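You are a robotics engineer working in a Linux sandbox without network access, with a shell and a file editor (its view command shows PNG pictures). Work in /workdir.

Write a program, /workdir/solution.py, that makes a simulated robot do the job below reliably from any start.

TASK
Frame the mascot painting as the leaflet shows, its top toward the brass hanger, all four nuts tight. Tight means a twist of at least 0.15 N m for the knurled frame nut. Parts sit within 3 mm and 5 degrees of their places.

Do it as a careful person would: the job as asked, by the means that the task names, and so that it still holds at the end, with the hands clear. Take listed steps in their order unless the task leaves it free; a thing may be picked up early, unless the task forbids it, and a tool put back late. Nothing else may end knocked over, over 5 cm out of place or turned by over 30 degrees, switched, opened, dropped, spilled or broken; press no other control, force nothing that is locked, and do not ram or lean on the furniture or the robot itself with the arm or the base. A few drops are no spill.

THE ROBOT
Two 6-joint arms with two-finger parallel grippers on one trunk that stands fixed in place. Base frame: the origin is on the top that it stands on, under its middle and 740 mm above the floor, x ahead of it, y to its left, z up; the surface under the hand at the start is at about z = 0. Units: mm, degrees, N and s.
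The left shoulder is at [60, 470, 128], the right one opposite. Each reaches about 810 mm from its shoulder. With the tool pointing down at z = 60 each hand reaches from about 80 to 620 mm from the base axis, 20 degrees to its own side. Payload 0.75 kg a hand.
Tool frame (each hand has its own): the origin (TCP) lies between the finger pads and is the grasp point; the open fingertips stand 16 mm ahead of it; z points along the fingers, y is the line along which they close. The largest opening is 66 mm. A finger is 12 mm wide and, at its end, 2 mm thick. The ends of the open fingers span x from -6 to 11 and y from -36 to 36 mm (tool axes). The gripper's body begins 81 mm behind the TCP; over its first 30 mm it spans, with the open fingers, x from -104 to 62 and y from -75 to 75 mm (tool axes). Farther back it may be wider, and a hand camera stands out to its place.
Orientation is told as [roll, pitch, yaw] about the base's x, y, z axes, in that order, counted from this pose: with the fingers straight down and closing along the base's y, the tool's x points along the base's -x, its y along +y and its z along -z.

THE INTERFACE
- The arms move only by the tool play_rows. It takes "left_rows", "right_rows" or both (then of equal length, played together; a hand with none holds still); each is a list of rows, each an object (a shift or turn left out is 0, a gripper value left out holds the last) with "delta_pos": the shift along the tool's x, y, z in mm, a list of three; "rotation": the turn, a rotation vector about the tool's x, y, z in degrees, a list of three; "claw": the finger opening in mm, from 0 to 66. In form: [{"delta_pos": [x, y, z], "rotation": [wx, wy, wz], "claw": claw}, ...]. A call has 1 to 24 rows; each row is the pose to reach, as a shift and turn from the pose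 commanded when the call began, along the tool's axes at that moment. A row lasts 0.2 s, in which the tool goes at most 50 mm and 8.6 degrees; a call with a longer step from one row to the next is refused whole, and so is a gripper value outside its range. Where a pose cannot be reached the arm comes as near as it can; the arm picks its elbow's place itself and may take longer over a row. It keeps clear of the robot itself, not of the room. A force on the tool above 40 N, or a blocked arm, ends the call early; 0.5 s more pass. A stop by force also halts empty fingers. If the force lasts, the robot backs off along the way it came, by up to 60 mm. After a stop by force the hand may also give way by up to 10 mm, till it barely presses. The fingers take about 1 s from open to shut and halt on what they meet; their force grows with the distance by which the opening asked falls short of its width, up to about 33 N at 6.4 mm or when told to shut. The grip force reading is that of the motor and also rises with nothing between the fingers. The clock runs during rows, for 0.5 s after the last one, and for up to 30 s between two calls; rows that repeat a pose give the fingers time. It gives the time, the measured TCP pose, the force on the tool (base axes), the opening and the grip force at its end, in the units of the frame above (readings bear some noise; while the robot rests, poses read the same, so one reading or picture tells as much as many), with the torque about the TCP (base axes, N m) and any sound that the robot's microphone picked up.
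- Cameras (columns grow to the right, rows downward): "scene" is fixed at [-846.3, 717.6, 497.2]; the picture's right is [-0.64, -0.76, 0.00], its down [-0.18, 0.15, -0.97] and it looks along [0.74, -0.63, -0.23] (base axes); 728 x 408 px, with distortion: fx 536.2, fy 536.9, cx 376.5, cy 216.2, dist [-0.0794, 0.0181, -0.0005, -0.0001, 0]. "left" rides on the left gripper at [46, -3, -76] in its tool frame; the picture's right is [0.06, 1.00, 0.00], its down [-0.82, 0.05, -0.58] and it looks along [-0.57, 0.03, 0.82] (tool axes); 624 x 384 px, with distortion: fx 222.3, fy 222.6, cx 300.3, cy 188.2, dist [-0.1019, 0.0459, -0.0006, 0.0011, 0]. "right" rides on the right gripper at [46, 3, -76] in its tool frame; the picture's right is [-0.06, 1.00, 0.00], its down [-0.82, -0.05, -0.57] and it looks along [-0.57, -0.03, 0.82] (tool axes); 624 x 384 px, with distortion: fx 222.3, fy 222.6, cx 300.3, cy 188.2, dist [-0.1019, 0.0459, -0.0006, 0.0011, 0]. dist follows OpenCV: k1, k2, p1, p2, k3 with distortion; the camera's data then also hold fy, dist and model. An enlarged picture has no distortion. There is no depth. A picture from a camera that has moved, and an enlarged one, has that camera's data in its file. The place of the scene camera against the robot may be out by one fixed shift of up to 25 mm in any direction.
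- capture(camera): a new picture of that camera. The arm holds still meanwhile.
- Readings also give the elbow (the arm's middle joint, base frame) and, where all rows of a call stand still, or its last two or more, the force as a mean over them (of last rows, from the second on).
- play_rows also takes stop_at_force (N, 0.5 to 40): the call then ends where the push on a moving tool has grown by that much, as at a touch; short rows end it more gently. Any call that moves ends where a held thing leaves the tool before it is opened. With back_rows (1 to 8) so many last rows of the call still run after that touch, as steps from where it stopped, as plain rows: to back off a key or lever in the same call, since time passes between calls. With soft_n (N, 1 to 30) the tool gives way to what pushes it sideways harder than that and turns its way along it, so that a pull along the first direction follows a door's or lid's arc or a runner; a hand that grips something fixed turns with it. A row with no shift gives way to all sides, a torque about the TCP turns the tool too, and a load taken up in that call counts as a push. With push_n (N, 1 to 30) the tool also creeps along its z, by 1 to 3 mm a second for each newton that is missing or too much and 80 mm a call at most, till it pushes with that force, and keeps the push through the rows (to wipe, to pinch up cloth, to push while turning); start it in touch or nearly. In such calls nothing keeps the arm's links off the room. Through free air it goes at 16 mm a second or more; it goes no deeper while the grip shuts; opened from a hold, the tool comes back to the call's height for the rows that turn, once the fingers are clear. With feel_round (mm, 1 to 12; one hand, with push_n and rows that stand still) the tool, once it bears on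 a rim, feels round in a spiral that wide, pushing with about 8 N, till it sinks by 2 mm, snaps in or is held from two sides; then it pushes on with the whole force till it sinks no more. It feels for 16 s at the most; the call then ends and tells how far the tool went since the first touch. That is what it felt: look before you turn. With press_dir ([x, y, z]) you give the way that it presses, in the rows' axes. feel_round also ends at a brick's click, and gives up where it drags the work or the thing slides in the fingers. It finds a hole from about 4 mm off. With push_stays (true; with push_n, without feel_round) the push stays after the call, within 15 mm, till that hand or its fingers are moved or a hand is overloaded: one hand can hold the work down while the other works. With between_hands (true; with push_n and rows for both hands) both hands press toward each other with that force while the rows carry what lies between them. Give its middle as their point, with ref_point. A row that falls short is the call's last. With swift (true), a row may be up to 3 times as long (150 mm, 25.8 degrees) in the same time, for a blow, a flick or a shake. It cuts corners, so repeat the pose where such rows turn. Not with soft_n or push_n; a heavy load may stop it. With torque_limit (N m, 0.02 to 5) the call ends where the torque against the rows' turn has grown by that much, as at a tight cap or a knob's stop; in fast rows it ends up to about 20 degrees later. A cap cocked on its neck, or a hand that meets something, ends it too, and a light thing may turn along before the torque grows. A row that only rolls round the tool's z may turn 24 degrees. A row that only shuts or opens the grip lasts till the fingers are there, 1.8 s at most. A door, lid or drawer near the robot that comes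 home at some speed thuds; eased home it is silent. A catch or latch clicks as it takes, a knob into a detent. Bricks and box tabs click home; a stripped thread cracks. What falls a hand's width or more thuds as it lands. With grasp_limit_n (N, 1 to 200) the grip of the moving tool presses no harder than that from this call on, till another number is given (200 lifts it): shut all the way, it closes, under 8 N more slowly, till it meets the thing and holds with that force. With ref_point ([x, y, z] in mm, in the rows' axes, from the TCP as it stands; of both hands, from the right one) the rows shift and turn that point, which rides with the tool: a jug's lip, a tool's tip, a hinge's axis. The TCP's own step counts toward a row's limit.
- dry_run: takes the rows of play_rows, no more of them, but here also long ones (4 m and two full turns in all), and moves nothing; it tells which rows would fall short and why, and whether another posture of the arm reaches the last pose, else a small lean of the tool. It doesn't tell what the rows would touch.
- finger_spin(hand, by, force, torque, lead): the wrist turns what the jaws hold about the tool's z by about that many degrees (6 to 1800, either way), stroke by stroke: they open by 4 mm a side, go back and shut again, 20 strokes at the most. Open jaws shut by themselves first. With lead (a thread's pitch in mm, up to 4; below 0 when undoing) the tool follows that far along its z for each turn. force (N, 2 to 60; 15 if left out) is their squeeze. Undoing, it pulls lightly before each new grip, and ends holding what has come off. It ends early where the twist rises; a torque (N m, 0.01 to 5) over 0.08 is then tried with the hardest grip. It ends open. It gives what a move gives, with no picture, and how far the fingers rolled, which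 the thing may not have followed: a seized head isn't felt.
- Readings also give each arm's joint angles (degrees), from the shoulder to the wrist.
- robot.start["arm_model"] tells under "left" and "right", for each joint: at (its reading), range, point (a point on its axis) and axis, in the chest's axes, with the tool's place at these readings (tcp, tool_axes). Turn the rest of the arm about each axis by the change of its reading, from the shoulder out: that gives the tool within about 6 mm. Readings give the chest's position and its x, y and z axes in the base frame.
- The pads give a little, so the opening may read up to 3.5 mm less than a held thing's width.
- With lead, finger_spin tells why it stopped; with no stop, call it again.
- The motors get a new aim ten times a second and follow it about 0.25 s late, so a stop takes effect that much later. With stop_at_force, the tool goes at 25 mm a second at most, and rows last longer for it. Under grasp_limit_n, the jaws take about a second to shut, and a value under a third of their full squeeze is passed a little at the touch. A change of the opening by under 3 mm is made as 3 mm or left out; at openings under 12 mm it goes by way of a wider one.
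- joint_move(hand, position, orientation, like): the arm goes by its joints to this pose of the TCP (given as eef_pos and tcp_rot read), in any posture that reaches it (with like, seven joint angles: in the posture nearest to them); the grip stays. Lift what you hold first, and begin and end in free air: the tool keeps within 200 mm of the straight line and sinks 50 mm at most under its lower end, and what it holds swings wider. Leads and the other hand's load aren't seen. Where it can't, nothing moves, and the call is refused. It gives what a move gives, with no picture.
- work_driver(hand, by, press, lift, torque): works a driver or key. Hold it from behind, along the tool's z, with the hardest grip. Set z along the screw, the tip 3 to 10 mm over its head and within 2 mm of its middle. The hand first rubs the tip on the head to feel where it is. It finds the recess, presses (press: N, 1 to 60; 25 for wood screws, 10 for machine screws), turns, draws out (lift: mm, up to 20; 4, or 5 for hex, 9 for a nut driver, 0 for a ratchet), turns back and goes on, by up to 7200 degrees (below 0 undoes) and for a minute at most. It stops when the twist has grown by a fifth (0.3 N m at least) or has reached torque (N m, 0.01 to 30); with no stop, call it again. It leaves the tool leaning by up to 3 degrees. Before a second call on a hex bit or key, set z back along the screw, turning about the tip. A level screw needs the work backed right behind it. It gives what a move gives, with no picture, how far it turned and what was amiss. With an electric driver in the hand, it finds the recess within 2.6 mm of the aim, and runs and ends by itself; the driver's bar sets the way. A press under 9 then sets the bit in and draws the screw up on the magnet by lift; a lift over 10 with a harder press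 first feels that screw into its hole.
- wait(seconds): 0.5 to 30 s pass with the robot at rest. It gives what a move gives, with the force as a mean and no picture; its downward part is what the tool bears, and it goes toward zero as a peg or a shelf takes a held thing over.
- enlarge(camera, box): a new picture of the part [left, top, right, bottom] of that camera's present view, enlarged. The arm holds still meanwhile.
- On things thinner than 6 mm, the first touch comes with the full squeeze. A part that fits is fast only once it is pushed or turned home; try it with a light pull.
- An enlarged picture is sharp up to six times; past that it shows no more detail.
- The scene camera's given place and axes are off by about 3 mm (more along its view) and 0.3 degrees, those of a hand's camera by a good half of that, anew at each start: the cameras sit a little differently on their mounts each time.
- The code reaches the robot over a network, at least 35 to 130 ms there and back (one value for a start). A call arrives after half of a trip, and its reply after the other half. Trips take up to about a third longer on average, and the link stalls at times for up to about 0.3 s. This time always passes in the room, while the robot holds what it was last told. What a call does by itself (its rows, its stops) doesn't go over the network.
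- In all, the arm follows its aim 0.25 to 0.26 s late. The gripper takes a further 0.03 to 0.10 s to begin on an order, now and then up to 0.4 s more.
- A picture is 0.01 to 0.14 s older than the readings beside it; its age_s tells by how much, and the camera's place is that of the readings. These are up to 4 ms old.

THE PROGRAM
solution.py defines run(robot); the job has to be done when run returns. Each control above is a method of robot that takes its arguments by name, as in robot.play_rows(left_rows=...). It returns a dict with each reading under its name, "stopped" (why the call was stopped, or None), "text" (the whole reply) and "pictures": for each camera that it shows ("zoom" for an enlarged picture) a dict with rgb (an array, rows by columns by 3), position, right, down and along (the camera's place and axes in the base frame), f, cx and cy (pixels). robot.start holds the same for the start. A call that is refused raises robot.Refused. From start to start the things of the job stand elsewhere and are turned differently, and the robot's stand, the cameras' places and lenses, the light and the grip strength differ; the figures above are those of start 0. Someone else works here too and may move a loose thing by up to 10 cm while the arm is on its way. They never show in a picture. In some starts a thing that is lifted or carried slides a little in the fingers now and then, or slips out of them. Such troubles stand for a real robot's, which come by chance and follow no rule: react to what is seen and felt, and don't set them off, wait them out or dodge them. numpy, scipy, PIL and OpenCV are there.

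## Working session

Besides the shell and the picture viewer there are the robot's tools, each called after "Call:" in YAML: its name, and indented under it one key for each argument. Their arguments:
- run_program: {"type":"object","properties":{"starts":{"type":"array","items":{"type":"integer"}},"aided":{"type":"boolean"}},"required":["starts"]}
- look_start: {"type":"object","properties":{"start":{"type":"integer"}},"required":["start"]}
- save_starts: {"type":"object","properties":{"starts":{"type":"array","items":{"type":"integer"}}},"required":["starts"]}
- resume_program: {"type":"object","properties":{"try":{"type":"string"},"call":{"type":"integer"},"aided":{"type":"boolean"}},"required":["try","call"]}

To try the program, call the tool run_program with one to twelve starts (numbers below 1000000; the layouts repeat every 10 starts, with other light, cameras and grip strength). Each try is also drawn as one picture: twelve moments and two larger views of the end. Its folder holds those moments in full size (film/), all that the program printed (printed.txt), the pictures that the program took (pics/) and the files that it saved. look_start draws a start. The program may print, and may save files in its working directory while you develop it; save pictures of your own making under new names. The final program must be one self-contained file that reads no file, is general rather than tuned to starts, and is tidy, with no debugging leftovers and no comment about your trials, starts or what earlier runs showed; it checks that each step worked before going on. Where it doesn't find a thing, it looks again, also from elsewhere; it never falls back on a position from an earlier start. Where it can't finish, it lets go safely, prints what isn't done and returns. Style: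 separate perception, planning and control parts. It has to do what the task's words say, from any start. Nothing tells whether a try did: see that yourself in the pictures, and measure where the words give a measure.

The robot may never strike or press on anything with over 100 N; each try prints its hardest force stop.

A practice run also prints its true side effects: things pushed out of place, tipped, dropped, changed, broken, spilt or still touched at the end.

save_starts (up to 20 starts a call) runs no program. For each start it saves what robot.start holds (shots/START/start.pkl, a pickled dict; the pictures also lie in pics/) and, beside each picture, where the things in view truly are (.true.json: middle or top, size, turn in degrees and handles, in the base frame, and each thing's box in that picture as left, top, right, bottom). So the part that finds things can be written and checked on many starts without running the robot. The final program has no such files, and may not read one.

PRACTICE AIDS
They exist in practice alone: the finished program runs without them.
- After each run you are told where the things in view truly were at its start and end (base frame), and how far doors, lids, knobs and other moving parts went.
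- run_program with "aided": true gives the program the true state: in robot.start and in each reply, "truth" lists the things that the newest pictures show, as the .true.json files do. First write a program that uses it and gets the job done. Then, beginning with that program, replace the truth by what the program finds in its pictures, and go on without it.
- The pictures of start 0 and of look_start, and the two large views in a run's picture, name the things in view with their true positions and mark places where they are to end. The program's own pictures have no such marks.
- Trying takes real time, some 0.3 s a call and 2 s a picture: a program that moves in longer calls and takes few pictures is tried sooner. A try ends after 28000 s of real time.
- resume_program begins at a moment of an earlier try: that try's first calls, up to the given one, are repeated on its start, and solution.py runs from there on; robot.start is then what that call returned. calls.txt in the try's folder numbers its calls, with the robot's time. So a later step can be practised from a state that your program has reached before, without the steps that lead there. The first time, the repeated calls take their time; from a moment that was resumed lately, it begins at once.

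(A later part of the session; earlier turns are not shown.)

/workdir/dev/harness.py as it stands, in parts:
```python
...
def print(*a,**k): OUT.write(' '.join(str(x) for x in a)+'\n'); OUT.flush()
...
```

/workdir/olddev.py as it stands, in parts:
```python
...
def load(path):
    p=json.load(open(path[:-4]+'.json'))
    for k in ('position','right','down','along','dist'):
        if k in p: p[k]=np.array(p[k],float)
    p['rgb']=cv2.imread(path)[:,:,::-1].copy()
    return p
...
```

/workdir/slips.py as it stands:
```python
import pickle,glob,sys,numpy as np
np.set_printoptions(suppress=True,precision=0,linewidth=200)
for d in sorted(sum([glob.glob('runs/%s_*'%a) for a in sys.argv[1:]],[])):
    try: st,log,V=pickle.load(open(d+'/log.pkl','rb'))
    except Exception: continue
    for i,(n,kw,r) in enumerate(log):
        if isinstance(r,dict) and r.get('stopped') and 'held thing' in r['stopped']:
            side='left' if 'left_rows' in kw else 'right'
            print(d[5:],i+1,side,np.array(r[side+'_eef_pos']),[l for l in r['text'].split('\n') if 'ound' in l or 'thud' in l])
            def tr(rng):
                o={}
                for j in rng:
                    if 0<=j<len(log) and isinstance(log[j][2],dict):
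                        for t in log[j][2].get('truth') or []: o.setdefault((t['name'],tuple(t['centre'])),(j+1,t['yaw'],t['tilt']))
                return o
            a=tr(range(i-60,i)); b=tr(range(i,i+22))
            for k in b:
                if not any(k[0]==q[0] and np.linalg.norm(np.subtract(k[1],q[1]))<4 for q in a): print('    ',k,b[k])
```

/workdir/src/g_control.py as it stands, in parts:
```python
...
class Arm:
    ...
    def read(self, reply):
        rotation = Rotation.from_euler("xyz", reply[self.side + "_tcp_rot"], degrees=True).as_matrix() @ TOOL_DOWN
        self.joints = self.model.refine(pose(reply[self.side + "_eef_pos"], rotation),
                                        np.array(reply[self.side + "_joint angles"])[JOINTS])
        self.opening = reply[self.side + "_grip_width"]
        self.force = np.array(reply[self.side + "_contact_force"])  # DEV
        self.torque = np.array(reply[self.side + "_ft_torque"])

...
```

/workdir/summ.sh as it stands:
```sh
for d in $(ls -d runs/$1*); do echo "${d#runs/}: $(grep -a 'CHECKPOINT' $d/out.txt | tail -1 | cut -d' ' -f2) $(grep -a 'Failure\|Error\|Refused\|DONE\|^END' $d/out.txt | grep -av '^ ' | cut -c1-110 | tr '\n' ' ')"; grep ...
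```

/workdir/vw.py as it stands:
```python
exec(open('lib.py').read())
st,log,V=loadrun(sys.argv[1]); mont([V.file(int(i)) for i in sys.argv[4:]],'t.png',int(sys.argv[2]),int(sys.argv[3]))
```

Call:
run_program:
  starts: [134,135,136,137,139,140,141,142,143,144,145,148]
  aided: true

```text
start 134: the program ran to its end; ended at 1441 s after 876 calls; force stops 0; side effects: none; picture: runs/058_start134/film.png
truly, at the start (base frame, mm): mascot painting middle [177.0, 211.0, 86.0], turned -9.0 degrees; cream window mount middle [193.0, 306.0, 86.0], turned -9.0 degrees; clear acrylic pane middle [185.0, 259.0, 86.0], turned -9.0 degrees; red picture frame middle [215.0, -186.0, 6.0], turned -70.0 degrees; knurled frame nut middle [56.0, -112.0, 7.0], turned -102.0 degrees; knurled frame nut middle [76.0, -179.0, 7.0], turned -96.0 degrees; knurled frame nut middle [-2.0, -222.0, 7.0], turned -123.0 degrees; knurled frame nut middle [133.0, -340.0, 7.0], turned -87.0 degrees; frame back panel middle [174.0, 50.0, 61.0], turned -90.0 degrees; leaflet middle [452.0, 186.0, 133.0], turned -76.0 degrees; slotted sheet stand middle [185.0, 257.0, 13.0], turned -99.0 degrees
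truly, at the end (base frame, mm): mascot painting middle [161.0, 48.0, 53.0], turned -90.0 degrees; cream window mount middle [161.0, 48.0, 56.0], turned -90.0 degrees; clear acrylic pane middle [161.0, 49.0, 59.0], turned -90.0 degrees; red picture frame middle [161.0, 50.0, 66.0], turned -90.0 degrees; knurled frame nut middle [228.0, -37.0, 79.0], turned 127.0 degrees; knurled frame nut middle [95.0, 135.0, 79.0], turned 60.0 degrees; knurled frame nut middle [227.0, 135.0, 79.0], turned 82.0 degrees; knurled frame nut middle [96.0, -37.0, 79.0], turned -31.0 degrees; slotted sheet stand middle [185.0, 263.0, 13.0], turned -99.0 degrees; frame back panel middle [176.0, 49.0, 61.0], turned -90.0 degrees; leaflet middle [452.0, 186.0, 133.0], turned -76.0 degrees

start 135: the program ran to its end; ended at 1398 s after 867 calls; force stops 0; side effects: none; picture: runs/058_start135/film.png
truly, at the start (base frame, mm): mascot painting middle [230.0, 214.0, 86.0], turned 17.0 degrees; cream window mount middle [202.0, 306.0, 86.0], turned 17.0 degrees; clear acrylic pane middle [216.0, 260.0, 86.0], turned 17.0 degrees; red picture frame middle [214.0, -181.0, 6.0], turned -77.0 degrees; knurled frame nut middle [74.0, -52.0, 7.0], turned -125.0 degrees; knurled frame nut middle [-31.0, -121.0, 7.0], turned -102.0 degrees; knurled frame nut middle [19.0, -174.0, 7.0], turned -125.0 degrees; knurled frame nut middle [45.0, -287.0, 7.0], turned -55.0 degrees; slotted sheet stand middle [217.0, 258.0, 13.0], turned -73.0 degrees; leaflet middle [475.0, 42.0, 133.0], turned -96.0 degrees; frame back panel middle [174.0, 50.0, 61.0], turned -90.0 degrees
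truly, at the end (base frame, mm): mascot painting middle [160.0, 48.0, 53.0], turned -90.0 degrees; cream window mount middle [160.0, 48.0, 56.0], turned -90.0 degrees; clear acrylic pane middle [161.0, 48.0, 59.0], turned -90.0 degrees; red picture frame middle [160.0, 50.0, 66.0], turned -90.0 degrees; knurled frame nut middle [95.0, 136.0, 79.0], turned 128.0 degrees; knurled frame nut middle [227.0, 135.0, 79.0], turned 56.0 degrees; knurled frame nut middle [94.0, -36.0, 79.0], turned -4.0 degrees; knurled frame nut middle [226.0, -37.0, 79.0], turned -170.0 degrees; slotted sheet stand middle [215.0, 261.0, 13.0], turned -73.0 degrees; frame back panel middle [175.0, 49.0, 61.0], turned -90.0 degrees

start 136: the program ran to its end; ended at 1335 s after 860 calls; force stops 0; side effects: none; picture: runs/058_start136/film.png
truly, at the start (base frame, mm): mascot painting middle [107.0, 195.0, 86.0], turned -30.0 degrees; cream window mount middle [155.0, 278.0, 86.0], turned -30.0 degrees; clear acrylic pane middle [131.0, 236.0, 86.0], turned -30.0 degrees; red picture frame middle [270.0, -335.0, 6.0], turned -97.0 degrees; knurled frame nut middle [67.0, -172.0, 7.0], turned -116.0 degrees; knurled frame nut middle [130.0, -314.0, 7.0], turned -96.0 degrees; knurled frame nut middle [137.0, -374.0, 7.0], turned -61.0 degrees; leaflet middle [403.0, 65.0, 133.0], turned -86.0 degrees; frame back panel middle [174.0, -50.0, 61.0], turned -90.0 degrees; slotted sheet stand middle [130.0, 235.0, 13.0], turned -120.0 degrees
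truly, at the end (base frame, mm): mascot painting middle [158.0, -50.0, 53.0], turned -90.0 degrees; cream window mount middle [159.0, -50.0, 56.0], turned -90.0 degrees; clear acrylic pane middle [159.0, -51.0, 59.0], turned -90.0 degrees; red picture frame middle [159.0, -50.0, 66.0], turned -90.0 degrees; knurled frame nut middle [225.0, -136.0, 79.0], turned 143.0 degrees; knurled frame nut middle [225.0, 36.0, 79.0], turned 57.0 degrees; knurled frame nut middle [93.0, 37.0, 79.0], turned 29.0 degrees; knurled frame nut middle [93.0, -135.0, 79.0], turned 166.0 degrees; slotted sheet stand middle [131.0, 237.0, 13.0], turned -120.0 degrees; frame back panel middle [173.0, -50.0, 61.0], turned -90.0 degrees; leaflet middle [403.0, 65.0, 133.0], turned -86.0 degrees

start 137: the program ran to its end; ended at 1367 s after 863 calls; force stops 0; side effects: none; picture: runs/058_start137/film.png
truly, at the start (base frame, mm): mascot painting middle [160.0, 207.0, 86.0], turned 31.0 degrees; cream window mount middle [111.0, 290.0, 86.0], turned 31.0 degrees; clear acrylic pane middle [136.0, 248.0, 86.0], turned 31.0 degrees; red picture frame middle [206.0, -265.0, 6.0], turned -93.0 degrees; knurled frame nut middle [34.0, -114.0, 7.0], turned -63.0 degrees; knurled frame nut middle [80.0, -226.0, 7.0], turned -93.0 degrees; knurled frame nut middle [87.0, -295.0, 7.0], turned -60.0 degrees; knurled frame nut middle [-8.0, -341.0, 7.0], turned -111.0 degrees; leaflet middle [435.0, -65.0, 133.0], turned -84.0 degrees; frame back panel middle [174.0, -50.0, 61.0], turned -90.0 degrees; slotted sheet stand middle [136.0, 247.0, 13.0], turned -59.0 degrees
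truly, at the end (base frame, mm): mascot painting middle [161.0, -51.0, 53.0], turned -90.0 degrees; cream window mount middle [162.0, -52.0, 56.0], turned -90.0 degrees; clear acrylic pane middle [161.0, -51.0, 59.0], turned -90.0 degrees; red picture frame middle [161.0, -50.0, 66.0], turned -90.0 degrees; knurled frame nut middle [96.0, 36.0, 79.0], turned 37.0 degrees; knurled frame nut middle [95.0, -136.0, 79.0], turned 113.0 degrees; knurled frame nut middle [227.0, -137.0, 79.0], turned 153.0 degrees; knurled frame nut middle [228.0, 35.0, 79.0], turned -102.0 degrees; slotted sheet stand middle [135.0, 251.0, 13.0], turned -58.0 degrees; frame back panel middle [176.0, -51.0, 61.0], turned -90.0 degrees; leaflet middle [435.0, -65.0, 133.0], turned -84.0 degrees

start 139: the program ran to its end; ended at 1304 s after 859 calls; force stops 0; side effects: none; picture: runs/058_start139/film.png
truly, at the start (base frame, mm): mascot painting middle [189.0, 135.0, 86.0], turned -19.0 degrees; cream window mount middle [221.0, 226.0, 86.0], turned -19.0 degrees; clear acrylic pane middle [205.0, 180.0, 86.0], turned -19.0 degrees; red picture frame middle [193.0, -262.0, 6.0], turned -73.0 degrees; knurled frame nut middle [20.0, -136.0, 7.0], turned -84.0 degrees; knurled frame nut middle [-20.0, -219.0, 7.0], turned -76.0 degrees; knurled frame nut middle [-6.0, -345.0, 7.0], turned -96.0 degrees; knurled frame nut middle [45.0, -305.0, 7.0], turned -74.0 degrees; leaflet middle [494.0, -48.0, 133.0], turned -92.0 degrees; frame back panel middle [174.0, -50.0, 61.0], turned -90.0 degrees; slotted sheet stand middle [204.0, 179.0, 13.0], turned -109.0 degrees
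truly, at the end (base frame, mm): mascot painting middle [164.0, -58.0, 53.0], turned -89.0 degrees; cream window mount middle [164.0, -58.0, 56.0], turned -89.0 degrees; clear acrylic pane middle [164.0, -57.0, 59.0], turned -90.0 degrees; red picture frame middle [165.0, -57.0, 66.0], turned -90.0 degrees; knurled frame nut middle [97.0, 28.0, 79.0], turned 65.0 degrees; knurled frame nut middle [237.0, 27.0, 82.0], turned -54.0 degrees; knurled frame nut middle [100.0, -144.0, 79.0], turned 8.0 degrees; knurled frame nut middle [232.0, -142.0, 79.0], turned 86.0 degrees; slotted sheet stand middle [204.0, 180.0, 13.0], turned -109.0 degrees; frame back panel middle [179.0, -57.0, 61.0], turned -89.0 degrees

start 140: the program ran to its end; ended at 1414 s after 830 calls; force stops 0; side effects: none; picture: runs/058_start140/film.png
truly, at the start (base frame, mm): mascot painting middle [204.0, 187.0, 86.0], turned -6.0 degrees; cream window mount middle [214.0, 283.0, 86.0], turned -6.0 degrees; clear acrylic pane middle [209.0, 235.0, 86.0], turned -6.0 degrees; red picture frame middle [196.0, -274.0, 6.0], turned -99.0 degrees; knurled frame nut middle [46.0, -143.0, 7.0], turned -96.0 degrees; knurled frame nut middle [39.0, -243.0, 7.0], turned -65.0 degrees; knurled frame nut middle [43.0, -319.0, 7.0], turned -82.0 degrees; knurled frame nut middle [-24.0, -274.0, 7.0], turned -81.0 degrees; leaflet middle [425.0, -130.0, 133.0], turned -85.0 degrees; frame back panel middle [174.0, -50.0, 61.0], turned -90.0 degrees; slotted sheet stand middle [209.0, 233.0, 13.0], turned -96.0 degrees
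truly, at the end (base frame, mm): mascot painting middle [160.0, -50.0, 53.0], turned -91.0 degrees; cream window mount middle [160.0, -50.0, 56.0], turned -91.0 degrees; clear acrylic pane middle [160.0, -50.0, 59.0], turned -90.0 degrees; red picture frame middle [161.0, -50.0, 66.0], turned -90.0 degrees; knurled frame nut middle [94.0, -136.0, 79.0], turned 110.0 degrees; knurled frame nut middle [94.0, 36.0, 79.0], turned 80.0 degrees; knurled frame nut middle [226.0, -136.0, 79.0], turned 56.0 degrees; knurled frame nut middle [226.0, 36.0, 79.0], turned 139.0 degrees; slotted sheet stand middle [209.0, 236.0, 13.0], turned -95.0 degrees; frame back panel middle [174.0, -50.0, 61.0], turned -90.0 degrees; leaflet middle [425.0, -130.0, 133.0], turned -85.0 degrees

start 141: the program ran to its end; ended at 1383 s after 933 calls; force stops 0; side effects: none; picture: runs/058_start141/film.png
truly, at the start (base frame, mm): mascot painting middle [158.0, 199.0, 86.0], turned 6.0 degrees; cream window mount middle [148.0, 294.0, 86.0], turned 6.0 degrees; clear acrylic pane middle [153.0, 246.0, 86.0], turned 6.0 degrees; red picture frame middle [226.0, -225.0, 6.0], turned -84.0 degrees; knurled frame nut middle [-6.0, -217.0, 7.0], turned -60.0 degrees; knurled frame nut middle [17.0, -325.0, 7.0], turned -55.0 degrees; leaflet middle [466.0, -65.0, 133.0], turned -81.0 degrees; frame back panel middle [174.0, 50.0, 61.0], turned -90.0 degrees; slotted sheet stand middle [153.0, 245.0, 13.0], turned -84.0 degrees
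truly, at the end (base frame, mm): mascot painting middle [160.0, 49.0, 53.0], turned -90.0 degrees; cream window mount middle [160.0, 48.0, 56.0], turned -90.0 degrees; clear acrylic pane middle [160.0, 48.0, 59.0], turned -90.0 degrees; red picture frame middle [160.0, 49.0, 66.0], turned -90.0 degrees; knurled frame nut middle [94.0, -37.0, 79.0], turned -13.0 degrees; knurled frame nut middle [226.0, 135.0, 79.0], turned 126.0 degrees; knurled frame nut middle [94.0, 135.0, 79.0], turned 87.0 degrees; knurled frame nut middle [226.0, -37.0, 79.0], turned 11.0 degrees; slotted sheet stand middle [153.0, 247.0, 13.0], turned -84.0 degrees; frame back panel middle [174.0, 49.0, 61.0], turned -90.0 degrees

start 142: the program ran to its end; ended at 1380 s after 839 calls; force stops 0; side effects: none; picture: runs/058_start142/film.png
truly, at the start (base frame, mm): mascot painting middle [177.0, 158.0, 86.0], turned 13.0 degrees; cream window mount middle [155.0, 252.0, 86.0], turned 13.0 degrees; clear acrylic pane middle [166.0, 205.0, 86.0], turned 13.0 degrees; red picture frame middle [195.0, -246.0, 6.0], turned -82.0 degrees; knurled frame nut middle [-4.0, -157.0, 7.0], turned -123.0 degrees; knurled frame nut middle [62.0, -271.0, 7.0], turned -107.0 degrees; knurled frame nut middle [-3.0, -218.0, 7.0], turned -82.0 degrees; knurled frame nut middle [74.0, -351.0, 7.0], turned -85.0 degrees; leaflet middle [468.0, -86.0, 133.0], turned -101.0 degrees; frame back panel middle [174.0, -50.0, 61.0], turned -90.0 degrees; slotted sheet stand middle [166.0, 203.0, 13.0], turned -77.0 degrees
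truly, at the end (base frame, mm): mascot painting middle [159.0, -52.0, 53.0], turned -90.0 degrees; cream window mount middle [159.0, -52.0, 56.0], turned -90.0 degrees; clear acrylic pane middle [159.0, -52.0, 59.0], turned -90.0 degrees; red picture frame middle [160.0, -50.0, 66.0], turned -90.0 degrees; knurled frame nut middle [94.0, 36.0, 79.0], turned 43.0 degrees; knurled frame nut middle [226.0, 35.0, 79.0], turned 107.0 degrees; knurled frame nut middle [93.0, -136.0, 79.0], turned 143.0 degrees; knurled frame nut middle [225.0, -137.0, 79.0], turned -55.0 degrees; slotted sheet stand middle [165.0, 207.0, 13.0], turned -77.0 degrees; frame back panel middle [174.0, -51.0, 61.0], turned -90.0 degrees

start 143: the program ran to its end; ended at 1398 s after 903 calls; force stops 0; side effects: none; picture: runs/058_start143/film.png
truly, at the start (base frame, mm): mascot painting middle [212.0, 262.0, 86.0], turned 25.0 degrees; cream window mount middle [171.0, 349.0, 86.0], turned 25.0 degrees; clear acrylic pane middle [191.0, 306.0, 86.0], turned 25.0 degrees; red picture frame middle [189.0, -243.0, 6.0], turned -87.0 degrees; knurled frame nut middle [71.0, -100.0, 7.0], turned -61.0 degrees; knurled frame nut middle [40.0, -156.0, 7.0], turned -55.0 degrees; knurled frame nut middle [7.0, -242.0, 7.0], turned -106.0 degrees; knurled frame nut middle [63.0, -269.0, 7.0], turned -107.0 degrees; frame back panel middle [174.0, 50.0, 61.0], turned -90.0 degrees; leaflet middle [480.0, 4.0, 133.0], turned -83.0 degrees; slotted sheet stand middle [192.0, 304.0, 13.0], turned -65.0 degrees
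truly, at the end (base frame, mm): mascot painting middle [158.0, 49.0, 53.0], turned -90.0 degrees; cream window mount middle [158.0, 49.0, 56.0], turned -90.0 degrees; clear acrylic pane middle [158.0, 50.0, 59.0], turned -90.0 degrees; red picture frame middle [159.0, 51.0, 66.0], turned -90.0 degrees; knurled frame nut middle [92.0, -36.0, 79.0], turned -5.0 degrees; knurled frame nut middle [92.0, 136.0, 79.0], turned 97.0 degrees; knurled frame nut middle [224.0, -36.0, 79.0], turned -61.0 degrees; knurled frame nut middle [224.0, 136.0, 79.0], turned 73.0 degrees; slotted sheet stand middle [192.0, 305.0, 13.0], turned -65.0 degrees; frame back panel middle [172.0, 50.0, 61.0], turned -90.0 degrees

start 144: the program ran to its end; ended at 1437 s after 932 calls; force stops 0; side effects: none; picture: runs/058_start144/film.png
truly, at the start (base frame, mm): mascot painting middle [177.0, 211.0, 86.0], turned -9.0 degrees; cream window mount middle [193.0, 306.0, 86.0], turned -9.0 degrees; clear acrylic pane middle [185.0, 258.0, 86.0], turned -9.0 degrees; red picture frame middle [215.0, -186.0, 6.0], turned -70.0 degrees; knurled frame nut middle [76.0, -179.0, 7.0], turned -96.0 degrees; knurled frame nut middle [-2.0, -222.0, 7.0], turned -123.0 degrees; knurled frame nut middle [133.0, -340.0, 7.0], turned -87.0 degrees; frame back panel middle [174.0, 50.0, 61.0], turned -90.0 degrees; leaflet middle [452.0, 186.0, 133.0], turned -76.0 degrees; slotted sheet stand middle [185.0, 257.0, 13.0], turned -99.0 degrees
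truly, at the end (base frame, mm): mascot painting middle [162.0, 48.0, 53.0], turned -90.0 degrees; cream window mount middle [162.0, 48.0, 56.0], turned -90.0 degrees; clear acrylic pane middle [162.0, 48.0, 59.0], turned -90.0 degrees; red picture frame middle [161.0, 50.0, 66.0], turned -90.0 degrees; knurled frame nut middle [228.0, 134.0, 79.0], turned 62.0 degrees; knurled frame nut middle [96.0, 135.0, 79.0], turned 41.0 degrees; knurled frame nut middle [227.0, -38.0, 79.0], turned 98.0 degrees; knurled frame nut middle [95.0, -37.0, 79.0], turned -23.0 degrees; slotted sheet stand middle [185.0, 260.0, 13.0], turned -99.0 degrees; frame back panel middle [176.0, 49.0, 61.0], turned -90.0 degrees; leaflet middle [452.0, 186.0, 133.0], turned -76.0 degrees

start 145: the program ran to its end; ended at 1385 s after 843 calls; force stops 0; side effects: none; picture: runs/058_start145/film.png
truly, at the start (base frame, mm): mascot painting middle [230.0, 214.0, 86.0], turned 17.0 degrees; cream window mount middle [202.0, 306.0, 86.0], turned 17.0 degrees; clear acrylic pane middle [216.0, 260.0, 86.0], turned 17.0 degrees; red picture frame middle [214.0, -181.0, 6.0], turned -77.0 degrees; knurled frame nut middle [-31.0, -121.0, 7.0], turned -102.0 degrees; knurled frame nut middle [19.0, -174.0, 7.0], turned -125.0 degrees; knurled frame nut middle [45.0, -287.0, 7.0], turned -55.0 degrees; frame back panel middle [174.0, 50.0, 61.0], turned -90.0 degrees; leaflet middle [475.0, 42.0, 133.0], turned -96.0 degrees; slotted sheet stand middle [217.0, 258.0, 13.0], turned -73.0 degrees
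truly, at the end (base frame, mm): mascot painting middle [159.0, 50.0, 53.0], turned -90.0 degrees; cream window mount middle [159.0, 50.0, 56.0], turned -90.0 degrees; clear acrylic pane middle [160.0, 50.0, 59.0], turned -90.0 degrees; red picture frame middle [160.0, 50.0, 66.0], turned -90.0 degrees; knurled frame nut middle [94.0, -36.0, 79.0], turned -11.0 degrees; knurled frame nut middle [226.0, -35.0, 79.0], turned 95.0 degrees; knurled frame nut middle [93.0, 136.0, 79.0], turned 39.0 degrees; knurled frame nut middle [225.0, 137.0, 79.0], turned 99.0 degrees; slotted sheet stand middle [215.0, 263.0, 13.0], turned -74.0 degrees; frame back panel middle [174.0, 51.0, 61.0], turned -90.0 degrees

start 148: the program ran to its end; ended at 1464 s after 980 calls; force stops 0; side effects: none; picture: runs/058_start148/film.png
truly, at the start (base frame, mm): mascot painting middle [129.0, 222.0, 86.0], turned 5.0 degrees; cream window mount middle [121.0, 318.0, 86.0], turned 5.0 degrees; clear acrylic pane middle [125.0, 270.0, 86.0], turned 5.0 degrees; red picture frame middle [205.0, -176.0, 6.0], turned -87.0 degrees; knurled frame nut middle [76.0, -33.0, 7.0], turned -95.0 degrees; knurled frame nut middle [28.0, -83.0, 7.0], turned -82.0 degrees; knurled frame nut middle [13.0, -257.0, 7.0], turned -64.0 degrees; knurled frame nut middle [-7.0, -307.0, 7.0], turned -80.0 degrees; slotted sheet stand middle [125.0, 268.0, 13.0], turned -85.0 degrees
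truly, at the end (base frame, mm): mascot painting middle [159.0, 48.0, 53.0], turned -90.0 degrees; cream window mount middle [159.0, 48.0, 56.0], turned -90.0 degrees; clear acrylic pane middle [159.0, 48.0, 59.0], turned -90.0 degrees; red picture frame middle [160.0, 50.0, 66.0], turned -90.0 degrees; knurled frame nut middle [94.0, 135.0, 79.0], turned -122.0 degrees; knurled frame nut middle [94.0, -37.0, 79.0], turned -7.0 degrees; knurled frame nut middle [226.0, 135.0, 79.0], turned 100.0 degrees; knurled frame nut middle [226.0, -37.0, 79.0], turned 173.0 degrees; slotted sheet stand middle [125.0, 271.0, 13.0], turned -85.0 degrees; frame back panel middle [174.0, 49.0, 61.0], turned -90.0 degrees
```

```bash
cd /workdir; sh summ.sh 058; python3 slips.py 058; awk '/CHECKPOINT tight3/{f=1} f' runs/058_start139/out.txt | tr -s ' ' | sed 's/\.0\b//g' | cut -c1-170 | head -42
```

```text
058_start134: tight4 DONE END t 1441.4 calls 876 views 208 cpu 61 
      1 fasten a nut is out of sight
      1 fasten the nut isn't where it should be
058_start135: tight4 DONE END t 1397.7 calls 867 views 204 cpu 59 
      1 fasten the right arm was stopped: the held thing left the tool; the commanded pose is now the measured one
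      1 fasten the fingers missed the nut
058_start136: tight4 DONE END t 1335.1 calls 860 views 208 cpu 53 
      1 fasten the nut isn't where it should be
058_start137: tight4 DONE END t 1367.2 calls 863 views 196 cpu 57 
058_start139: tight3 <run_path>.Failure: a nut is out of sight END t 1303.6 calls 859 views 244 cpu 83 
      1 fasten the right arm was stopped: out of reach
      1 fasten the nut isn't where it should be
      7 fasten a nut is out of sight
058_start140: tight4 DONE END t 1413.8 calls 830 views 197 cpu 56 
058_start141: tight4 DONE END t 1383.1 calls 933 views 205 cpu 70 
      1 fasten the nut sits askew in the fingers
058_start142: tight4 DONE END t 1380.4 calls 839 views 200 cpu 56 
      1 fasten the fingers missed the nut
058_start143: tight4 DONE END t 1398.4 calls 903 views 219 cpu 66 
      1 lay_frame the frame isn't where it was
      1 fasten the right arm was stopped: the held thing left the tool; the commanded pose is now the measured one
058_start144: tight4 DONE END t 1437.1 calls 932 views 231 cpu 65 
      1 lay_frame the right arm was stopped: the held thing left the tool; the commanded pose is now the measured one
058_start145: tight4 DONE END t 1385.0 calls 843 views 200 cpu 61 
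058_start148: tight4 DONE END t 1464.0 calls 980 views 255 cpu 70 
058_start135 567 right [  55. -118.  103.] []
     ('knurled frame nut', (60.0, -89.0, 10.0)) (567, 170.0, 90)
058_start143 563 right [   6. -251.  124.] []
058_start144 252 right [ 260. -314.  144.] []
     ('red picture frame', (238.0, -249.0, 6.0)) (252, -70.0, 0)
     ('succulent', (665.0, -530.0, 53.0)) (267, 110.0, 0)
CHECKPOINT tight3 call 678 t 1082.9 views 162
locate 163 0.79 0.81 [ 0.35 -0.18 -0.32] [-0.28 -1.19 0.38 -0.14 -0.1 0.19] [178.7 -57.78] [([179, -56, 61], -89)]
on stack [0, 1, 3] [array([164.55, -45.54, 60.5 ])] [[98, 29, 79], [100, -143, 79], [232, -141, 79]]
resting 0.45 -1 -0.32 0.02 [161.05 -47.54 71.35] [-0.5 -0.87 0. ]
resting 0.82 1 0.5 0.53 [ -17. -221. 10.85] [-0.99 0.1 0. ]
pick right [ -20.61 -220.46 6.52] [ 0. -0. 1.] 180 0 0
nut 169 [ -20.61 -220.46 6.52] [ -21.61 -218.54 7.79]
nut 170 [ -21.61 -218.54 6.52] [ -21.66 -218.6 7.46]
at nut r t1107 p [ -19.2 -218.9 17.6] dp [-0. -0.3 -0.8] dq [ 0.03 0.22 -0.05 -0. 0.07 -0.09] F [ 0.1 0. -1.1] M [0.08 0.02 0.01] w 29.6
locate 172 0.78 0.84 [0.13 0.66 0.03] [-0.31 -0.97 0.23 -0.14 -0.18 -0.05] [178.53 -57.85] [([179, -56, 61], -89)]
in hand 174 0.86 [ 1.65 0.76 10.67] [ 0.01 0.01 -1. ]
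stud 173 0.91 1 [-0.25 1.03 1.12]
dab [0. 4.5 0. ] [ 0.96 3.53 -0.35] [-0.5 -2.7 -0.4]
dab [0. 0. 0.] [-0.9 0.63 2.42] [-1.6 -5.2 -3.4]
nut 175 [228.92 29.98 84. ] None
RETRY fasten the nut isn't where it should be
locate 177 0.8 0.76 [-0.13 -0.78 -0.17] [-0.81 -0.85 0.88 -0.34 -0.08 -0.12] [177.57 -59.31] [([179, -57, 61], -89)]
on stack [0, 1, 3] [array([160.73, -49.63, 60.5 ])] [[97, 28, 79], [237, 27, 82], [100, -144, 79], [232, -142, 79]]
resting 0.4 -1 -0.38 0.04 [157.73 -51.63 71.35] [-0.5 -0.87 0. ]
RETRY fasten a nut is out of sight
locate 183 0.79 0.79 [ 0.6 -0.45 -0.67] [-0.14 -0.67 -0.13 -0.13 0. 0.97] [178.26 -59.71] [([179, -57, 61], -89)]
on stack [0, 1, 3] [] [[97, 28, 79], [237, 27, 82], [100, -144, 79], [232, -142, 79]]
resting 0.22 1 -0.56 -0.25 [398. -34. 10.85] [-0.59 -0.81 0. ]
resting 0.25 -1 -0.57 -0.3 [ 390. -200. 10.85] [-0.87 -0.5 0. ]
resting 0.2 1 -0.55 -0.23 [400. 30. 10.85] [-0.41 -0.91 0. ]
resting 0.25 -1 -0.55 -0.12 [ 406.5 -232. 10.85] [-0.98 -0.21 0. ]
RETRY fasten a nut is out of sight
locate 192 0.76 0.8 [ 0.02 1.81 -0.52] [-0.03 -0.93 0.06 -0.13 -0.22 0.39] [178.25 -58.85] [([179, -57, 61], -89)]
on stack [0, 1, 3] [] [[97, 28, 79], [237, 27, 82], [100, -144, 79], [232, -142, 79]]
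resting 0.15 1 -0.57 -0.26 [396. -4. 10.85] [-0.59 -0.81 0. ]
resting 0.33 1 -0.58 -0.12 [ 407. -235.5 10.85] [-0.98 -0.21 0. ]
resting 0.2 -1 -0.56 -0.26 [394. -24. 10.85] [-0.67 -0.74 0. ]
resting 0.18 1 -0.39 -0.12 [ 407. -232. 10.85] [-0.98 -0.21 0. ]
resting 0.15 -1 -0.55 -0.25 [398. 16. 10.85] [-0.5 -0.87 0. ]
resting 0.22 1 -0.56 -0.29 [ 453.5 -239.5 10.85] [-0.99 -0.1 0. ]
resting 0.3 -1 -0.4 -0.14 [ 410.5 -157.5 10.85] [-0.98 -0.21 0. ]
RETRY fasten a nut is out of sight
locate 204 0.8 0.77 [0.35 0.08 0.05] [-0.85 -0.83 0.88 -0.35 -0.09 -0.23] [177.66 -59.51] [([179, -57, 61], -89)]
on stack [0, 1, 3] [array([160.82, -49.83, 60.5 ])] [[97, 28, 79], [237, 27, 82], [100, -144, 79], [232, -142, 79]]
resting 0.4 -1 -0.29 0.04 [158.32 -52.33 71.35] [-0.59 -0.81 0. ]
resting 0.18 1 -0.57 -0.26 [396. 48. 10.85] [-0.67 -0.74 0. ]
resting 0.25 -1 -0.38 -0.13 [ 410. -156.5 10.85] [-0.98 -0.21 0. ]
```

```bash
cd /workdir && python3 vw.py 058_start139 3 400 173 174 175 177 183 192; python3 - <<'E'
import pickle,numpy as np
np.set_printoptions(suppress=True,precision=2,linewidth=200)
st,log,V=pickle.load(open('/workdir/runs/058_start139/log.pkl','rb'))
a,b=V[173]['call'],V[175]['call']
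for i in range(a-1,b+8):
    n,kw,r=log[i]
    if n=='play_rows': print(i+1,len(kw.get('right_rows',[])),r['right_eef_pos'],r['right_tcp_rot'],r['right_contact_force'],r['right_ft_torque'],r['right_grip_width'],r['stopped'])
    else: print(i+1,n,[(t['centre'],t['yaw'],t['tilt']) for t in r.get('truth',[]) if 'nut' in t['name'] and t['centre'][0]>200 and t['centre'][1]>0])
E
grep -a -B3 -A1 "^STOP.*out of reach" runs/058_start139/out.txt runs/050_start115/out.txt | tr -s ' ' | cut -c10-330
```

```text
707 enlarge [([221.0, 18.0, 109.0], 170.0, 0)]
708 enlarge [([221.0, 17.0, 109.0], 170.0, 0)]
709 5 [229.3, 26.2, 108.5] [-1.9, 0.1, -129.7] [-0.9, -3.4, -1.3] [0.02, -0.03, -0.04] 19.5 None
710 3 [228.9, 25.7, 108.5] [-2.1, -0.2, -129.8] [-3.6, -5.7, -1.8] [-0.01, -0.09, 0.02] 19.5 None
711 3 [229.7, 25.8, 105.4] [-1.8, -0.5, -129.5] [-2.3, -6.1, -0.9] [-0.02, -0.03, 0.0] 19.5 None
712 8 [230.1, 26.9, 101.4] [-1.7, -0.8, -129.5] [-0.5, -2.7, -0.4] [0.06, 0.0, -0.01] 19.5 None
713 6 [230.1, 27.1, 105.2] [-1.9, -0.2, -129.5] [0.0, -0.1, -1.9] [0.08, 0.0, 0.01] 19.5 None
714 3 [227.7, 30.2, 105.6] [-1.9, -0.3, -129.4] [0.3, 2.3, 0.2] [-0.09, -0.06, -0.03] 19.5 None
715 3 [226.7, 28.0, 101.2] [-1.7, -0.8, -129.6] [-0.3, 0.7, -1.0] [0.02, -0.09, 0.01] 19.5 None
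716 3 [226.4, 28.8, 101.3] [-1.9, -0.7, -129.6] [0.8, 3.5, -1.1] [0.07, 0.03, 0.0] 19.5 None
717 3 [226.5, 28.5, 101.5] [-1.8, -0.7, -129.6] [2.6, 6.4, 0.2] [-0.04, 0.05, 0.02] 19.5 None
718 3 [226.5, 28.2, 105.3] [-1.9, -0.3, -129.6] [0.7, 4.5, -0.3] [0.04, -0.08, 0.0] 19.5 None
719 9 [226.7, 27.1, 99.0] [-1.6, -1.2, -129.6] [-1.6, -5.2, -3.4] [0.13, -0.01, -0.01] 19.5 None
720 24 [231.2, 28.8, 101.5] [1.8, -1.9, 86.1] [2.6, 5.8, 2.9] [-0.05, 0.02, 0.11] 19.5 None
721 11 [233.2, 27.8, 101.3] [2.2, -0.1, 32.1] [1.9, 5.0, 2.4] [-0.13, 0.03, 0.12] 19.5 None
722 1 [232.4, 26.8, 102.1] [1.9, 0.2, 32.1] [-2.2, -7.8, -0.9] [0.05, -0.06, 0.03] 29.6 None
723 enlarge [([237.0, 27.0, 82.0], -54.0, 53)]
724 1 [232.5, 27.9, 101.9] [2.1, 0.0, 32.1] [-0.7, -2.5, -0.6] [-0.03, 0.0, 0.09] 37.7 None
725 8 [230.2, 25.4, 197.6] [1.8, 0.3, 32.7] [-0.8, -4.2, -1.7] [-0.1, -0.04, 0.03] 37.7 None
726 12 [125.2, -274.3, 331.0] [0.7, 1.6, -4.9] [-0.8, -1.1, -1.1] [-0.01, -0.03, 0.0] 65.5 None
727 7 [120.0, -220.9, 328.5] [32.8, -1.8, -8.1] [0.9, -0.5, 0.1] [-0.14, 0.06, 0.0] 65.5 None
728 capture [([237.0, 27.0, 82.0], -54.0, 53)]
729 enlarge [([237.0, 27.0, 82.0], -54.0, 53)]
730 enlarge [([237.0, 27.0, 82.0], -54.0, 53)]
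731 8 [266.0, -202.9, 332.2] [0.9, 1.6, -5.1] [-2.2, -2.4, -2.6] [-0.08, 0.02, 0.02] 65.5 None
start139/out.txt-pick right [ -5.55 -346.39 6.53] [-0. 0. 1.] -60.0 0.0 0.0
start139/out.txt-nut 137 [ -5.55 -346.39 6.53] [ -7.68 -344.79 8.56]
start139/out.txt-nut 138 [ -7.68 -344.79 6.53] [ -8.01 -345. 7.86]
start139/out.txt:STOP [ -8.08 -344.93 25.14] None ["right hand out of reach, approached as far as the arm can: row 5 (row 5: the arm would meet the robot's body; short by 3.0 mm and 0.0 degrees)"]
start139/out.txt-RETRY fasten the right arm was stopped: out of reach

start115/out.txt-pick right [ 44.31 -290.29 6.5 ] 180.0 0.0 0.0
start115/out.txt-nut 164 0.92 60 [ 44.5 -290. 7.1] [0.2 0.33 0.59]
start115/out.txt-nut 165 0.88 60 [ 44.7 -290. 7. ] [ 0.24 -0.08 0.53]
start115/out.txt:STOP [ 48. -291.78 18.57] None ["right hand out of reach, approached as far as the arm can: row 6 (row 6: the arm would meet the robot's body; short by 3.0 mm and 0.0 degrees)"]
start115/out.txt-RETRY fasten the right arm was stopped: out of reach

start115/out.txt-pick right [ 44.15 -290.85 6.5 ] 170.0 0.0 0.0
start115/out.txt-nut 172 0.95 60 [ 44.8 -290. 7.1] [0.62 0.84 0.56]
start115/out.txt-nut 173 0.92 60 [ 44.7 -290.2 6.7] [-0.12 -0.16 0.2 ]
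start115/out.txt:STOP [ 47.38 -291.43 19.06] None ["right hand out of reach, approached as far as the arm can: row 6 (row 6: the arm would meet the robot's body; short by 3.0 mm and 0.0 degrees)"]
start115/out.txt-RETRY fasten the right arm was stopped: out of reach
```

View /workdir/t.png

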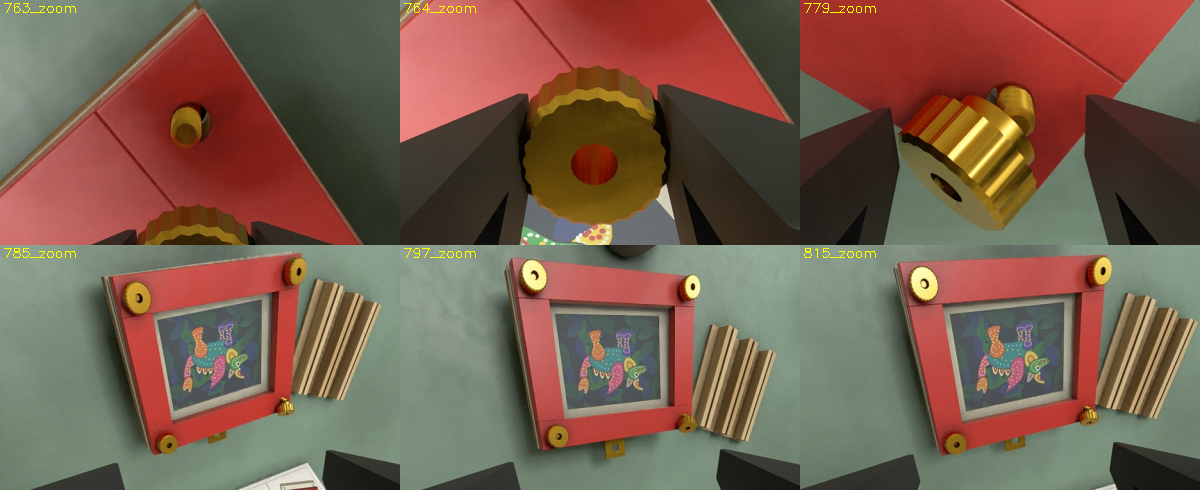

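```bash
cd /workdir && cat > sw1.py <<'E'
import pickle,glob,sys,numpy as np
np.set_printoptions(suppress=True,precision=1,linewidth=200)
R=[]
for d in sorted(sum([glob.glob('runs/%s_*'%a) for a in sys.argv[1:]],[])):
    st,log,V=pickle.load(open(d+'/log.pkl','rb'))
    L=open(d+'/out.txt',errors='ignore').read().split('\n')
    for k,l in enumerate(L):
        if l.startswith('in hand'):
            n=int(l.split()[2]); side=V[n]['side']
            if n+1>=len(V): continue
            seq=[(len(kw[side+'_rows']),r) for nm,kw,r in log[V[n]['call']:V[n+1]['call']] if nm=='play_rows' and side+'_rows' in kw]
            j=[i for i in range(1,len(seq)) if abs(seq[i][1][side+'_joint angles'][6]-seq[i-1][1][side+'_joint angles'][6])>60 and seq[i][1][side+'_eef_pos'][2]<115]
            if not j: continue
            z=lambda i: seq[i][1][side+'_eef_pos'][2]
            rim=[i for i in range(j[0]) if seq[i][0]==8][0]
            e=len(seq)-2
            nd=0
            while L[k+2+nd].startswith('dab'): nd+=1
            g=[x for x in L[k:k+20] if x.startswith('stroke')]
            R.append([int(d.split('start')[1]),nd,z(j[0]-1)-z(rim),z(e)-z(j[0]-1),z(e)-z(rim),seq[e][1][side+'_contact_force'][2],float(g[0].split()[2]) if g else -1])
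R=np.array(R); print(len(R)); print(np.percentile(R,[0,2,10,50,90,98,100],axis=0)); print(R[np.argsort(-R[:,3])[:8]])
E
python3 sw1.py 048 050 058; for s in 134 135 136 141 142 143; do echo == $s; grep -a -B4 -A3 "^RETRY" runs/058_start$s/out.txt | grep -av "^locate\|^resting 0.[0-3]" | tr -s ' ' | sed 's/\.0\b//g' | cut -c1-140; done
```

```text
132
[[100.    2.   -4.1  -2.9  -4.8  -5.   -1. ]
 [100.    2.   -3.3  -1.1  -4.1  -3.8   4.5]
 [103.    2.   -3.   -1.   -3.6  -2.3   5. ]
 [117.    2.   -2.6  -0.6  -3.3   0.2   6.1]
 [143.    3.   -2.4  -0.3  -3.    2.7   6.9]
 [148.    6.   -2.2  -0.1  -2.8   3.7   7.2]
 [148.    7.   -1.5   2.3  -0.1   5.    7.2]]
[[139.    2.   -2.4   2.3  -0.1   2.4  -1. ]
 [110.    2.   -2.9   0.   -2.9  -0.1   6.8]
 [140.    2.   -3.1   0.   -3.1   0.    6.3]
 [120.    2.   -2.6  -0.1  -2.7   0.9   6.5]
 [144.    2.   -2.9  -0.1  -3.    0.4   6.1]
 [111.    2.   -2.5  -0.2  -2.7   1.6   6.6]
 [114.    2.   -3.   -0.2  -3.2  -0.4   7. ]
 [144.    2.   -2.7  -0.2  -2.9  -0.5   4.9]]
== 134
CHECKPOINT tight3 call 675 t 1124.9 views 155
on stack [0, 1, 2] [] [[229, -40, 79], [232, 132, 79], [97, -37, 79]]
RETRY fasten a nut is out of sight
on stack [0, 1, 2] [array([240.93, 17.72, 72.5 ])] [[229, -40, 79], [232, 132, 79], [97, -37, 79]]
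pick left [241.43 20.22 83.35] [-0.98 -0.21 0. ] -168 -46 0
nut 163 [241.43 20.22 83.35] None
RETRY fasten the nut isn't where it should be
on stack [0, 1, 2] [array([169.12, 55.88, 60.5 ])] [[229, -40, 79], [232, 132, 79], [97, -37, 79]]
== 135
nut 139 [ 77.94 -55.82 6.51] [ 77.43 -58.02 6.58]
nut 140 [ 77.43 -58.02 6.51] [ 78.28 -55.78 6.15]
at nut r t897 p [ 75.4 -61.4 17.2] dp [-0.5 0.8 0. ] dq [ 0.02 0.13 -0.09 -0.3 0.14 0.24] F [-1.2 1.5 -1.1] M [ 0.05 -0.04 -0.02] w 29.6
STOP [ 54.38 -114.48 109.67] stopped in row 7 (right hand): the held thing left the tool; the commanded pose is now the measured one []
RETRY fasten the right arm was stopped: stopped in row 7 (right hand): the held thing left the tool; the commanded pose is now the measured 
on stack [0, 2] [array([235.31, 16.15, 72.5 ])] [[223, 136, 79], [87, -32, 79]]
pick right [236.31 18.65 83.35] [-0.98 -0.21 0. ] -168 0 0
nut 144 [236.31 18.65 83.35] [244.31 34.15 83.35]
nut 145 [244.31 34.15 83.35] [242.81 39.15 83.35]
at nut r t927 p [246.4 40. 95.4] dp [1.1 0.3 2.1] dq [-0.13 0. -0.4 0.08 0.24 -0.04] F [-0.9 -1.8 -0.1] M [-0.04 0.07 0.02] w 30
RETRY fasten the fingers missed the nut
on stack [0, 2] [] [[223, 136, 79], [87, -32, 79]]
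resting 0.92 1 0.94 0.92 [ 45.5 -289.5 9.85] [-0.3 -0.67 0.68]
== 136
resting 0.85 1 1.03 1.01 [ 141. -375. 9.85] [-0.43 0.59 0.68]
pick right [ 140.88 -375.19 6.52] [-0. 0. 1.] -130 20 0
nut 80 [ 140.88 -375.19 6.52] [ 139.72 -373.44 7.81]
nut 81 [ 139.72 -373.44 6.52] None
RETRY fasten the nut isn't where it should be
on stack [] [] []
resting 0.73 1 1.05 1.02 [ 134.5 -315.5 9.85] [-0.67 0.3 0.68]
== 141
nut 89 [141.59 41.53 66. ] [141.38 41.36 67.88]
at nut r t478 p [144.3 41.8 80. ] dp [0.4 0.4 1.1] dq [-0.03 -0.05 -0.13 -0.03 0.04 0.25] F [0.7 0.7 0.9] M [-0.07 -0.01 -0.06] w 30.5
in hand 93 0.2 [-0.09 -2.99 13.07] [ 0. -0.01 -1. ]
RETRY fasten the nut sits askew in the fingers
on stack [] [array([135.82, 40.18, 60.5 ])] [[141, 43, 67]]
resting 0.58 1 0.67 0.75 [138.82 42.68 71.35] [-0.41 -0.91 0. ]
== 142
nut 171 [238.4 29.61 82.24] [240.89 24.66 81.68]
stroke 0 2.68 159 [-0.36 5.16 8.19] [([236, 27, 82], 111)] [([179, -56, 61], -93)]
nut 172 [240.89 24.66 81.68] [240.04 30.2 81.24]
stroke 0 2.24 159 [ 0.49 -9.61 6.9 ] [([236, 32, 81], -143)] [([179, -51, 61], -93)]
RETRY fasten the fingers missed the nut
on stack [0, 1, 2, 3] [] [[120, 27, 79], [248, -3, 81], [80, -140, 79], [209, -171, 79]]
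== 143
seat pane [1.1 1.35 2.07 1.82] [([160, 49, 59], -90, 0, [58, 61]), ([174, 50, 61], -90, 0, [40, 81])]
CHECKPOINT pane call 225 t 356.6 views 65
frame 68 0.75 [-0.85 1.12 0.05 0.19 0.14 -0.27]
frame 69 0 [0. 0. 0. 0. 0. 0.]
RETRY lay_frame the frame isn't where it was
frame 73 0.79 [-0.3 2.36 0. 0.09 0.22 -0.17]
frame 74 0.94 [-0.33 0.33 1.33 0.57 0.25 -0.02]
at frame r t388 p [ 245.9 -404.7 17. ] dp [-1.1 -0.9 -1.4] dq [-0.25 0.18 0.21 0.14 -0.14 -0.49] F [-2.4 0.7 -1.6] M [ 0. 0.01 -0.06] w 45.8
--
nut 144 [ 9.71 -248.22 6.52] [ 9.59 -248.07 7.99]
nut 145 [ 9.59 -248.07 6.52] [ 9.71 -247.82 8.25]
at nut r t845 p [ 12.3 -247.3 20.8] dp [0.1 0.5 1.6] dq [-0.09 -0.25 -0.16 0.06 0.34 0.43] F [-0.4 1. -1.2] M [ 0.1 -0.05 -0.05] w 30
STOP [ 12.51 -247.09 123.33] stopped in row 7 (right hand): the held thing left the tool; the commanded pose is now the measured one []
RETRY fasten the right arm was stopped: stopped in row 7 (right hand): the held thing left the tool; the commanded pose is now the measured 
on stack [0, 2] [array([153.84, 53.56, 60.5 ])] [[94, -39, 79], [220, 137, 79]]
resting 0.4 1 -0.26 0.05 [150.34 50.56 71.35] [-0.5 -0.87 0. ]
```

```bash
cd /workdir && awk '/CHECKPOINT tight3/{f=1} f' runs/058_start142/out.txt | grep -a "^stroke\|^RETRY\|^stud\|^dab\|proof" | tr -s ' ' | sed 's/\.0\b//g' | cut -c1-130 | head -24; python3 vw.py 058_start142 4 300 169 170 171 172;  awk '/CHECKPOINT tight3/{f=1} f' runs/058_start134/out.txt | grep -a "^pick"; python3 - <<'E'
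import pickle,numpy as np
st,log,V=pickle.load(open('/workdir/runs/058_start142/log.pkl','rb'))
a,b=V[171]['call'],V[173]['call']; s=V[171]['side']
for i in range(a-1,b-3):
    n,kw,r=log[i]
    if n=='play_rows': print(i+1,s[0],len(kw.get(s+'_rows',[])),r[s+'_eef_pos'],r[s+'_joint angles'][3],r[s+'_joint angles'][6],r[s+'_contact_force'],r[s+'_ft_torque'][2],r[s+'_grip_width'],(r['stopped'] or '')[:50])
    else: print(i+1,n)
E
```

```text
stud 166 0.94 1 [ 0.29 -0.09 0.76]
dab [0. 4.5 0. ] [ 0.86 4.43 -0.37] [-0.4 -2.3 -0.1]
dab [0. 0. 0.] [ 2.09 -0.66 0.11] [-0.4 -2. 2.8]
dab [0. 0. 0.] [-0.56 0.65 2.7 ] [-2. -3.9 -3.3]
stroke 0 4.83 38 [ 0.64 0.31 12.33] [([233, 32, 84], -77)] [([179, -52, 61], -92)]
stroke 0 4.17 159 [-0.88 1.4 9.41] [([234, 32, 84], -19)] [([179, -52, 61], -92)]
stroke 0 3.24 159 [-0.67 0.06 9.15] [([234, 32, 83], 40)] [([179, -52, 61], -92)]
stroke 0 2.68 159 [-0.36 5.16 8.19] [([236, 27, 82], 111)] [([179, -56, 61], -93)]
stroke 0 2.24 159 [ 0.49 -9.61 6.9 ] [([236, 32, 81], -143)] [([179, -51, 61], -93)]
RETRY fasten the fingers missed the nut
stroke 0 2.76 -159 [-11.39 -11.97 37.14] [([248, -3, 81], -162)] [([178, -75, 61], -103)]
stroke 0 1.18 158 [-0.9 -2.18 8.73] [([250, -6, 80], -111)] [([179, -77, 61], -104)]
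stroke 0 0.33 157 [-1.02 -1.64 10.98] [([252, -8, 79], -53)] [([180, -78, 61], -105)]
stroke 1 -0.3 77 [ 0.64 -1.78 10.03] [([252, -8, 79], 94)] [([180, -78, 61], -105)]
proof 0.07 [ 0.07 0.03 0.02 -0.04 -0.07 0.07 0.28 0.29]
stroke 2 0.05 -143 [-2.66 0.75 13.05] [([253, -9, 79], 91)] [([180, -78, 61], -105)]
pick left [241.43  20.22  83.35] [-0.98 -0.21  0.  ] -168.0 -46.0 0.0
pick right [  73.29 -177.14    6.51] [-0. -0.  1.] 180.0 0.0 0.0
pick left [147.53  37.56  66.  ] [ 0. -0.  1.] 180.0 0.0 0.0
720 enlarge
721 r 14 [234.4, 33.5, 91.5] 58.2 -140.5 [-0.7, -0.8, -1.0] -0.05 30.4 
722 r 4 [233.2, 29.5, 88.8] 60.4 -141.1 [3.3, 7.0, 0.4] 0.02 30.4 
723 r 3 [232.8, 28.6, 88.8] 60.7 -141.1 [2.0, 6.1, -1.0] 0.0 30.4 
724 r 1 [232.3, 29.0, 88.9] 60.7 -141.1 [1.6, 7.8, -0.2] 0.0 20.5 
725 r 24 [239.5, 31.2, 89.6] 58.5 2.1 [-2.5, -7.7, -0.4] 0.15 19.6 
726 r 24 [236.2, 24.2, 88.9] 61.0 146.2 [0.0, -0.6, -3.8] 0.13 19.6 
727 r 4 [234.5, 24.8, 88.9] 61.0 158.6 [-1.8, -3.3, 0.1] 0.01 19.6 
728 r 1 [234.7, 25.7, 89.4] 61.0 158.6 [-0.2, -3.0, -2.6] 0.04 29.6 
729 enlarge
730 r 14 [231.9, 28.8, 91.3] 60.6 -140.9 [-1.3, 1.1, -0.1] -0.09 29.5 
731 r 4 [231.1, 33.1, 94.3] 58.8 -141.3 [-2.5, -6.0, -1.4] 0.0 29.6 
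732 r 3 [231.6, 33.5, 94.1] 58.5 -141.1 [-2.4, -7.4, -1.5] 0.07 29.6 
733 r 1 [232.1, 33.6, 94.4] 58.5 -141.1 [-0.3, -6.8, -1.1] -0.02 0.0 
734 r 1 [232.4, 33.6, 94.5] 58.5 -141.1 [-0.4, -2.1, -1.3] 0.04 30.0 
735 r 8 [232.5, 32.3, 193.0] 36.3 -141.0 [-3.3, -6.7, -2.6] 0.05 30.0 
736 r 24 [158.6, -176.2, 328.8] 77.9 13.8 [1.4, 4.6, 3.0] 0.09 66.0 
```

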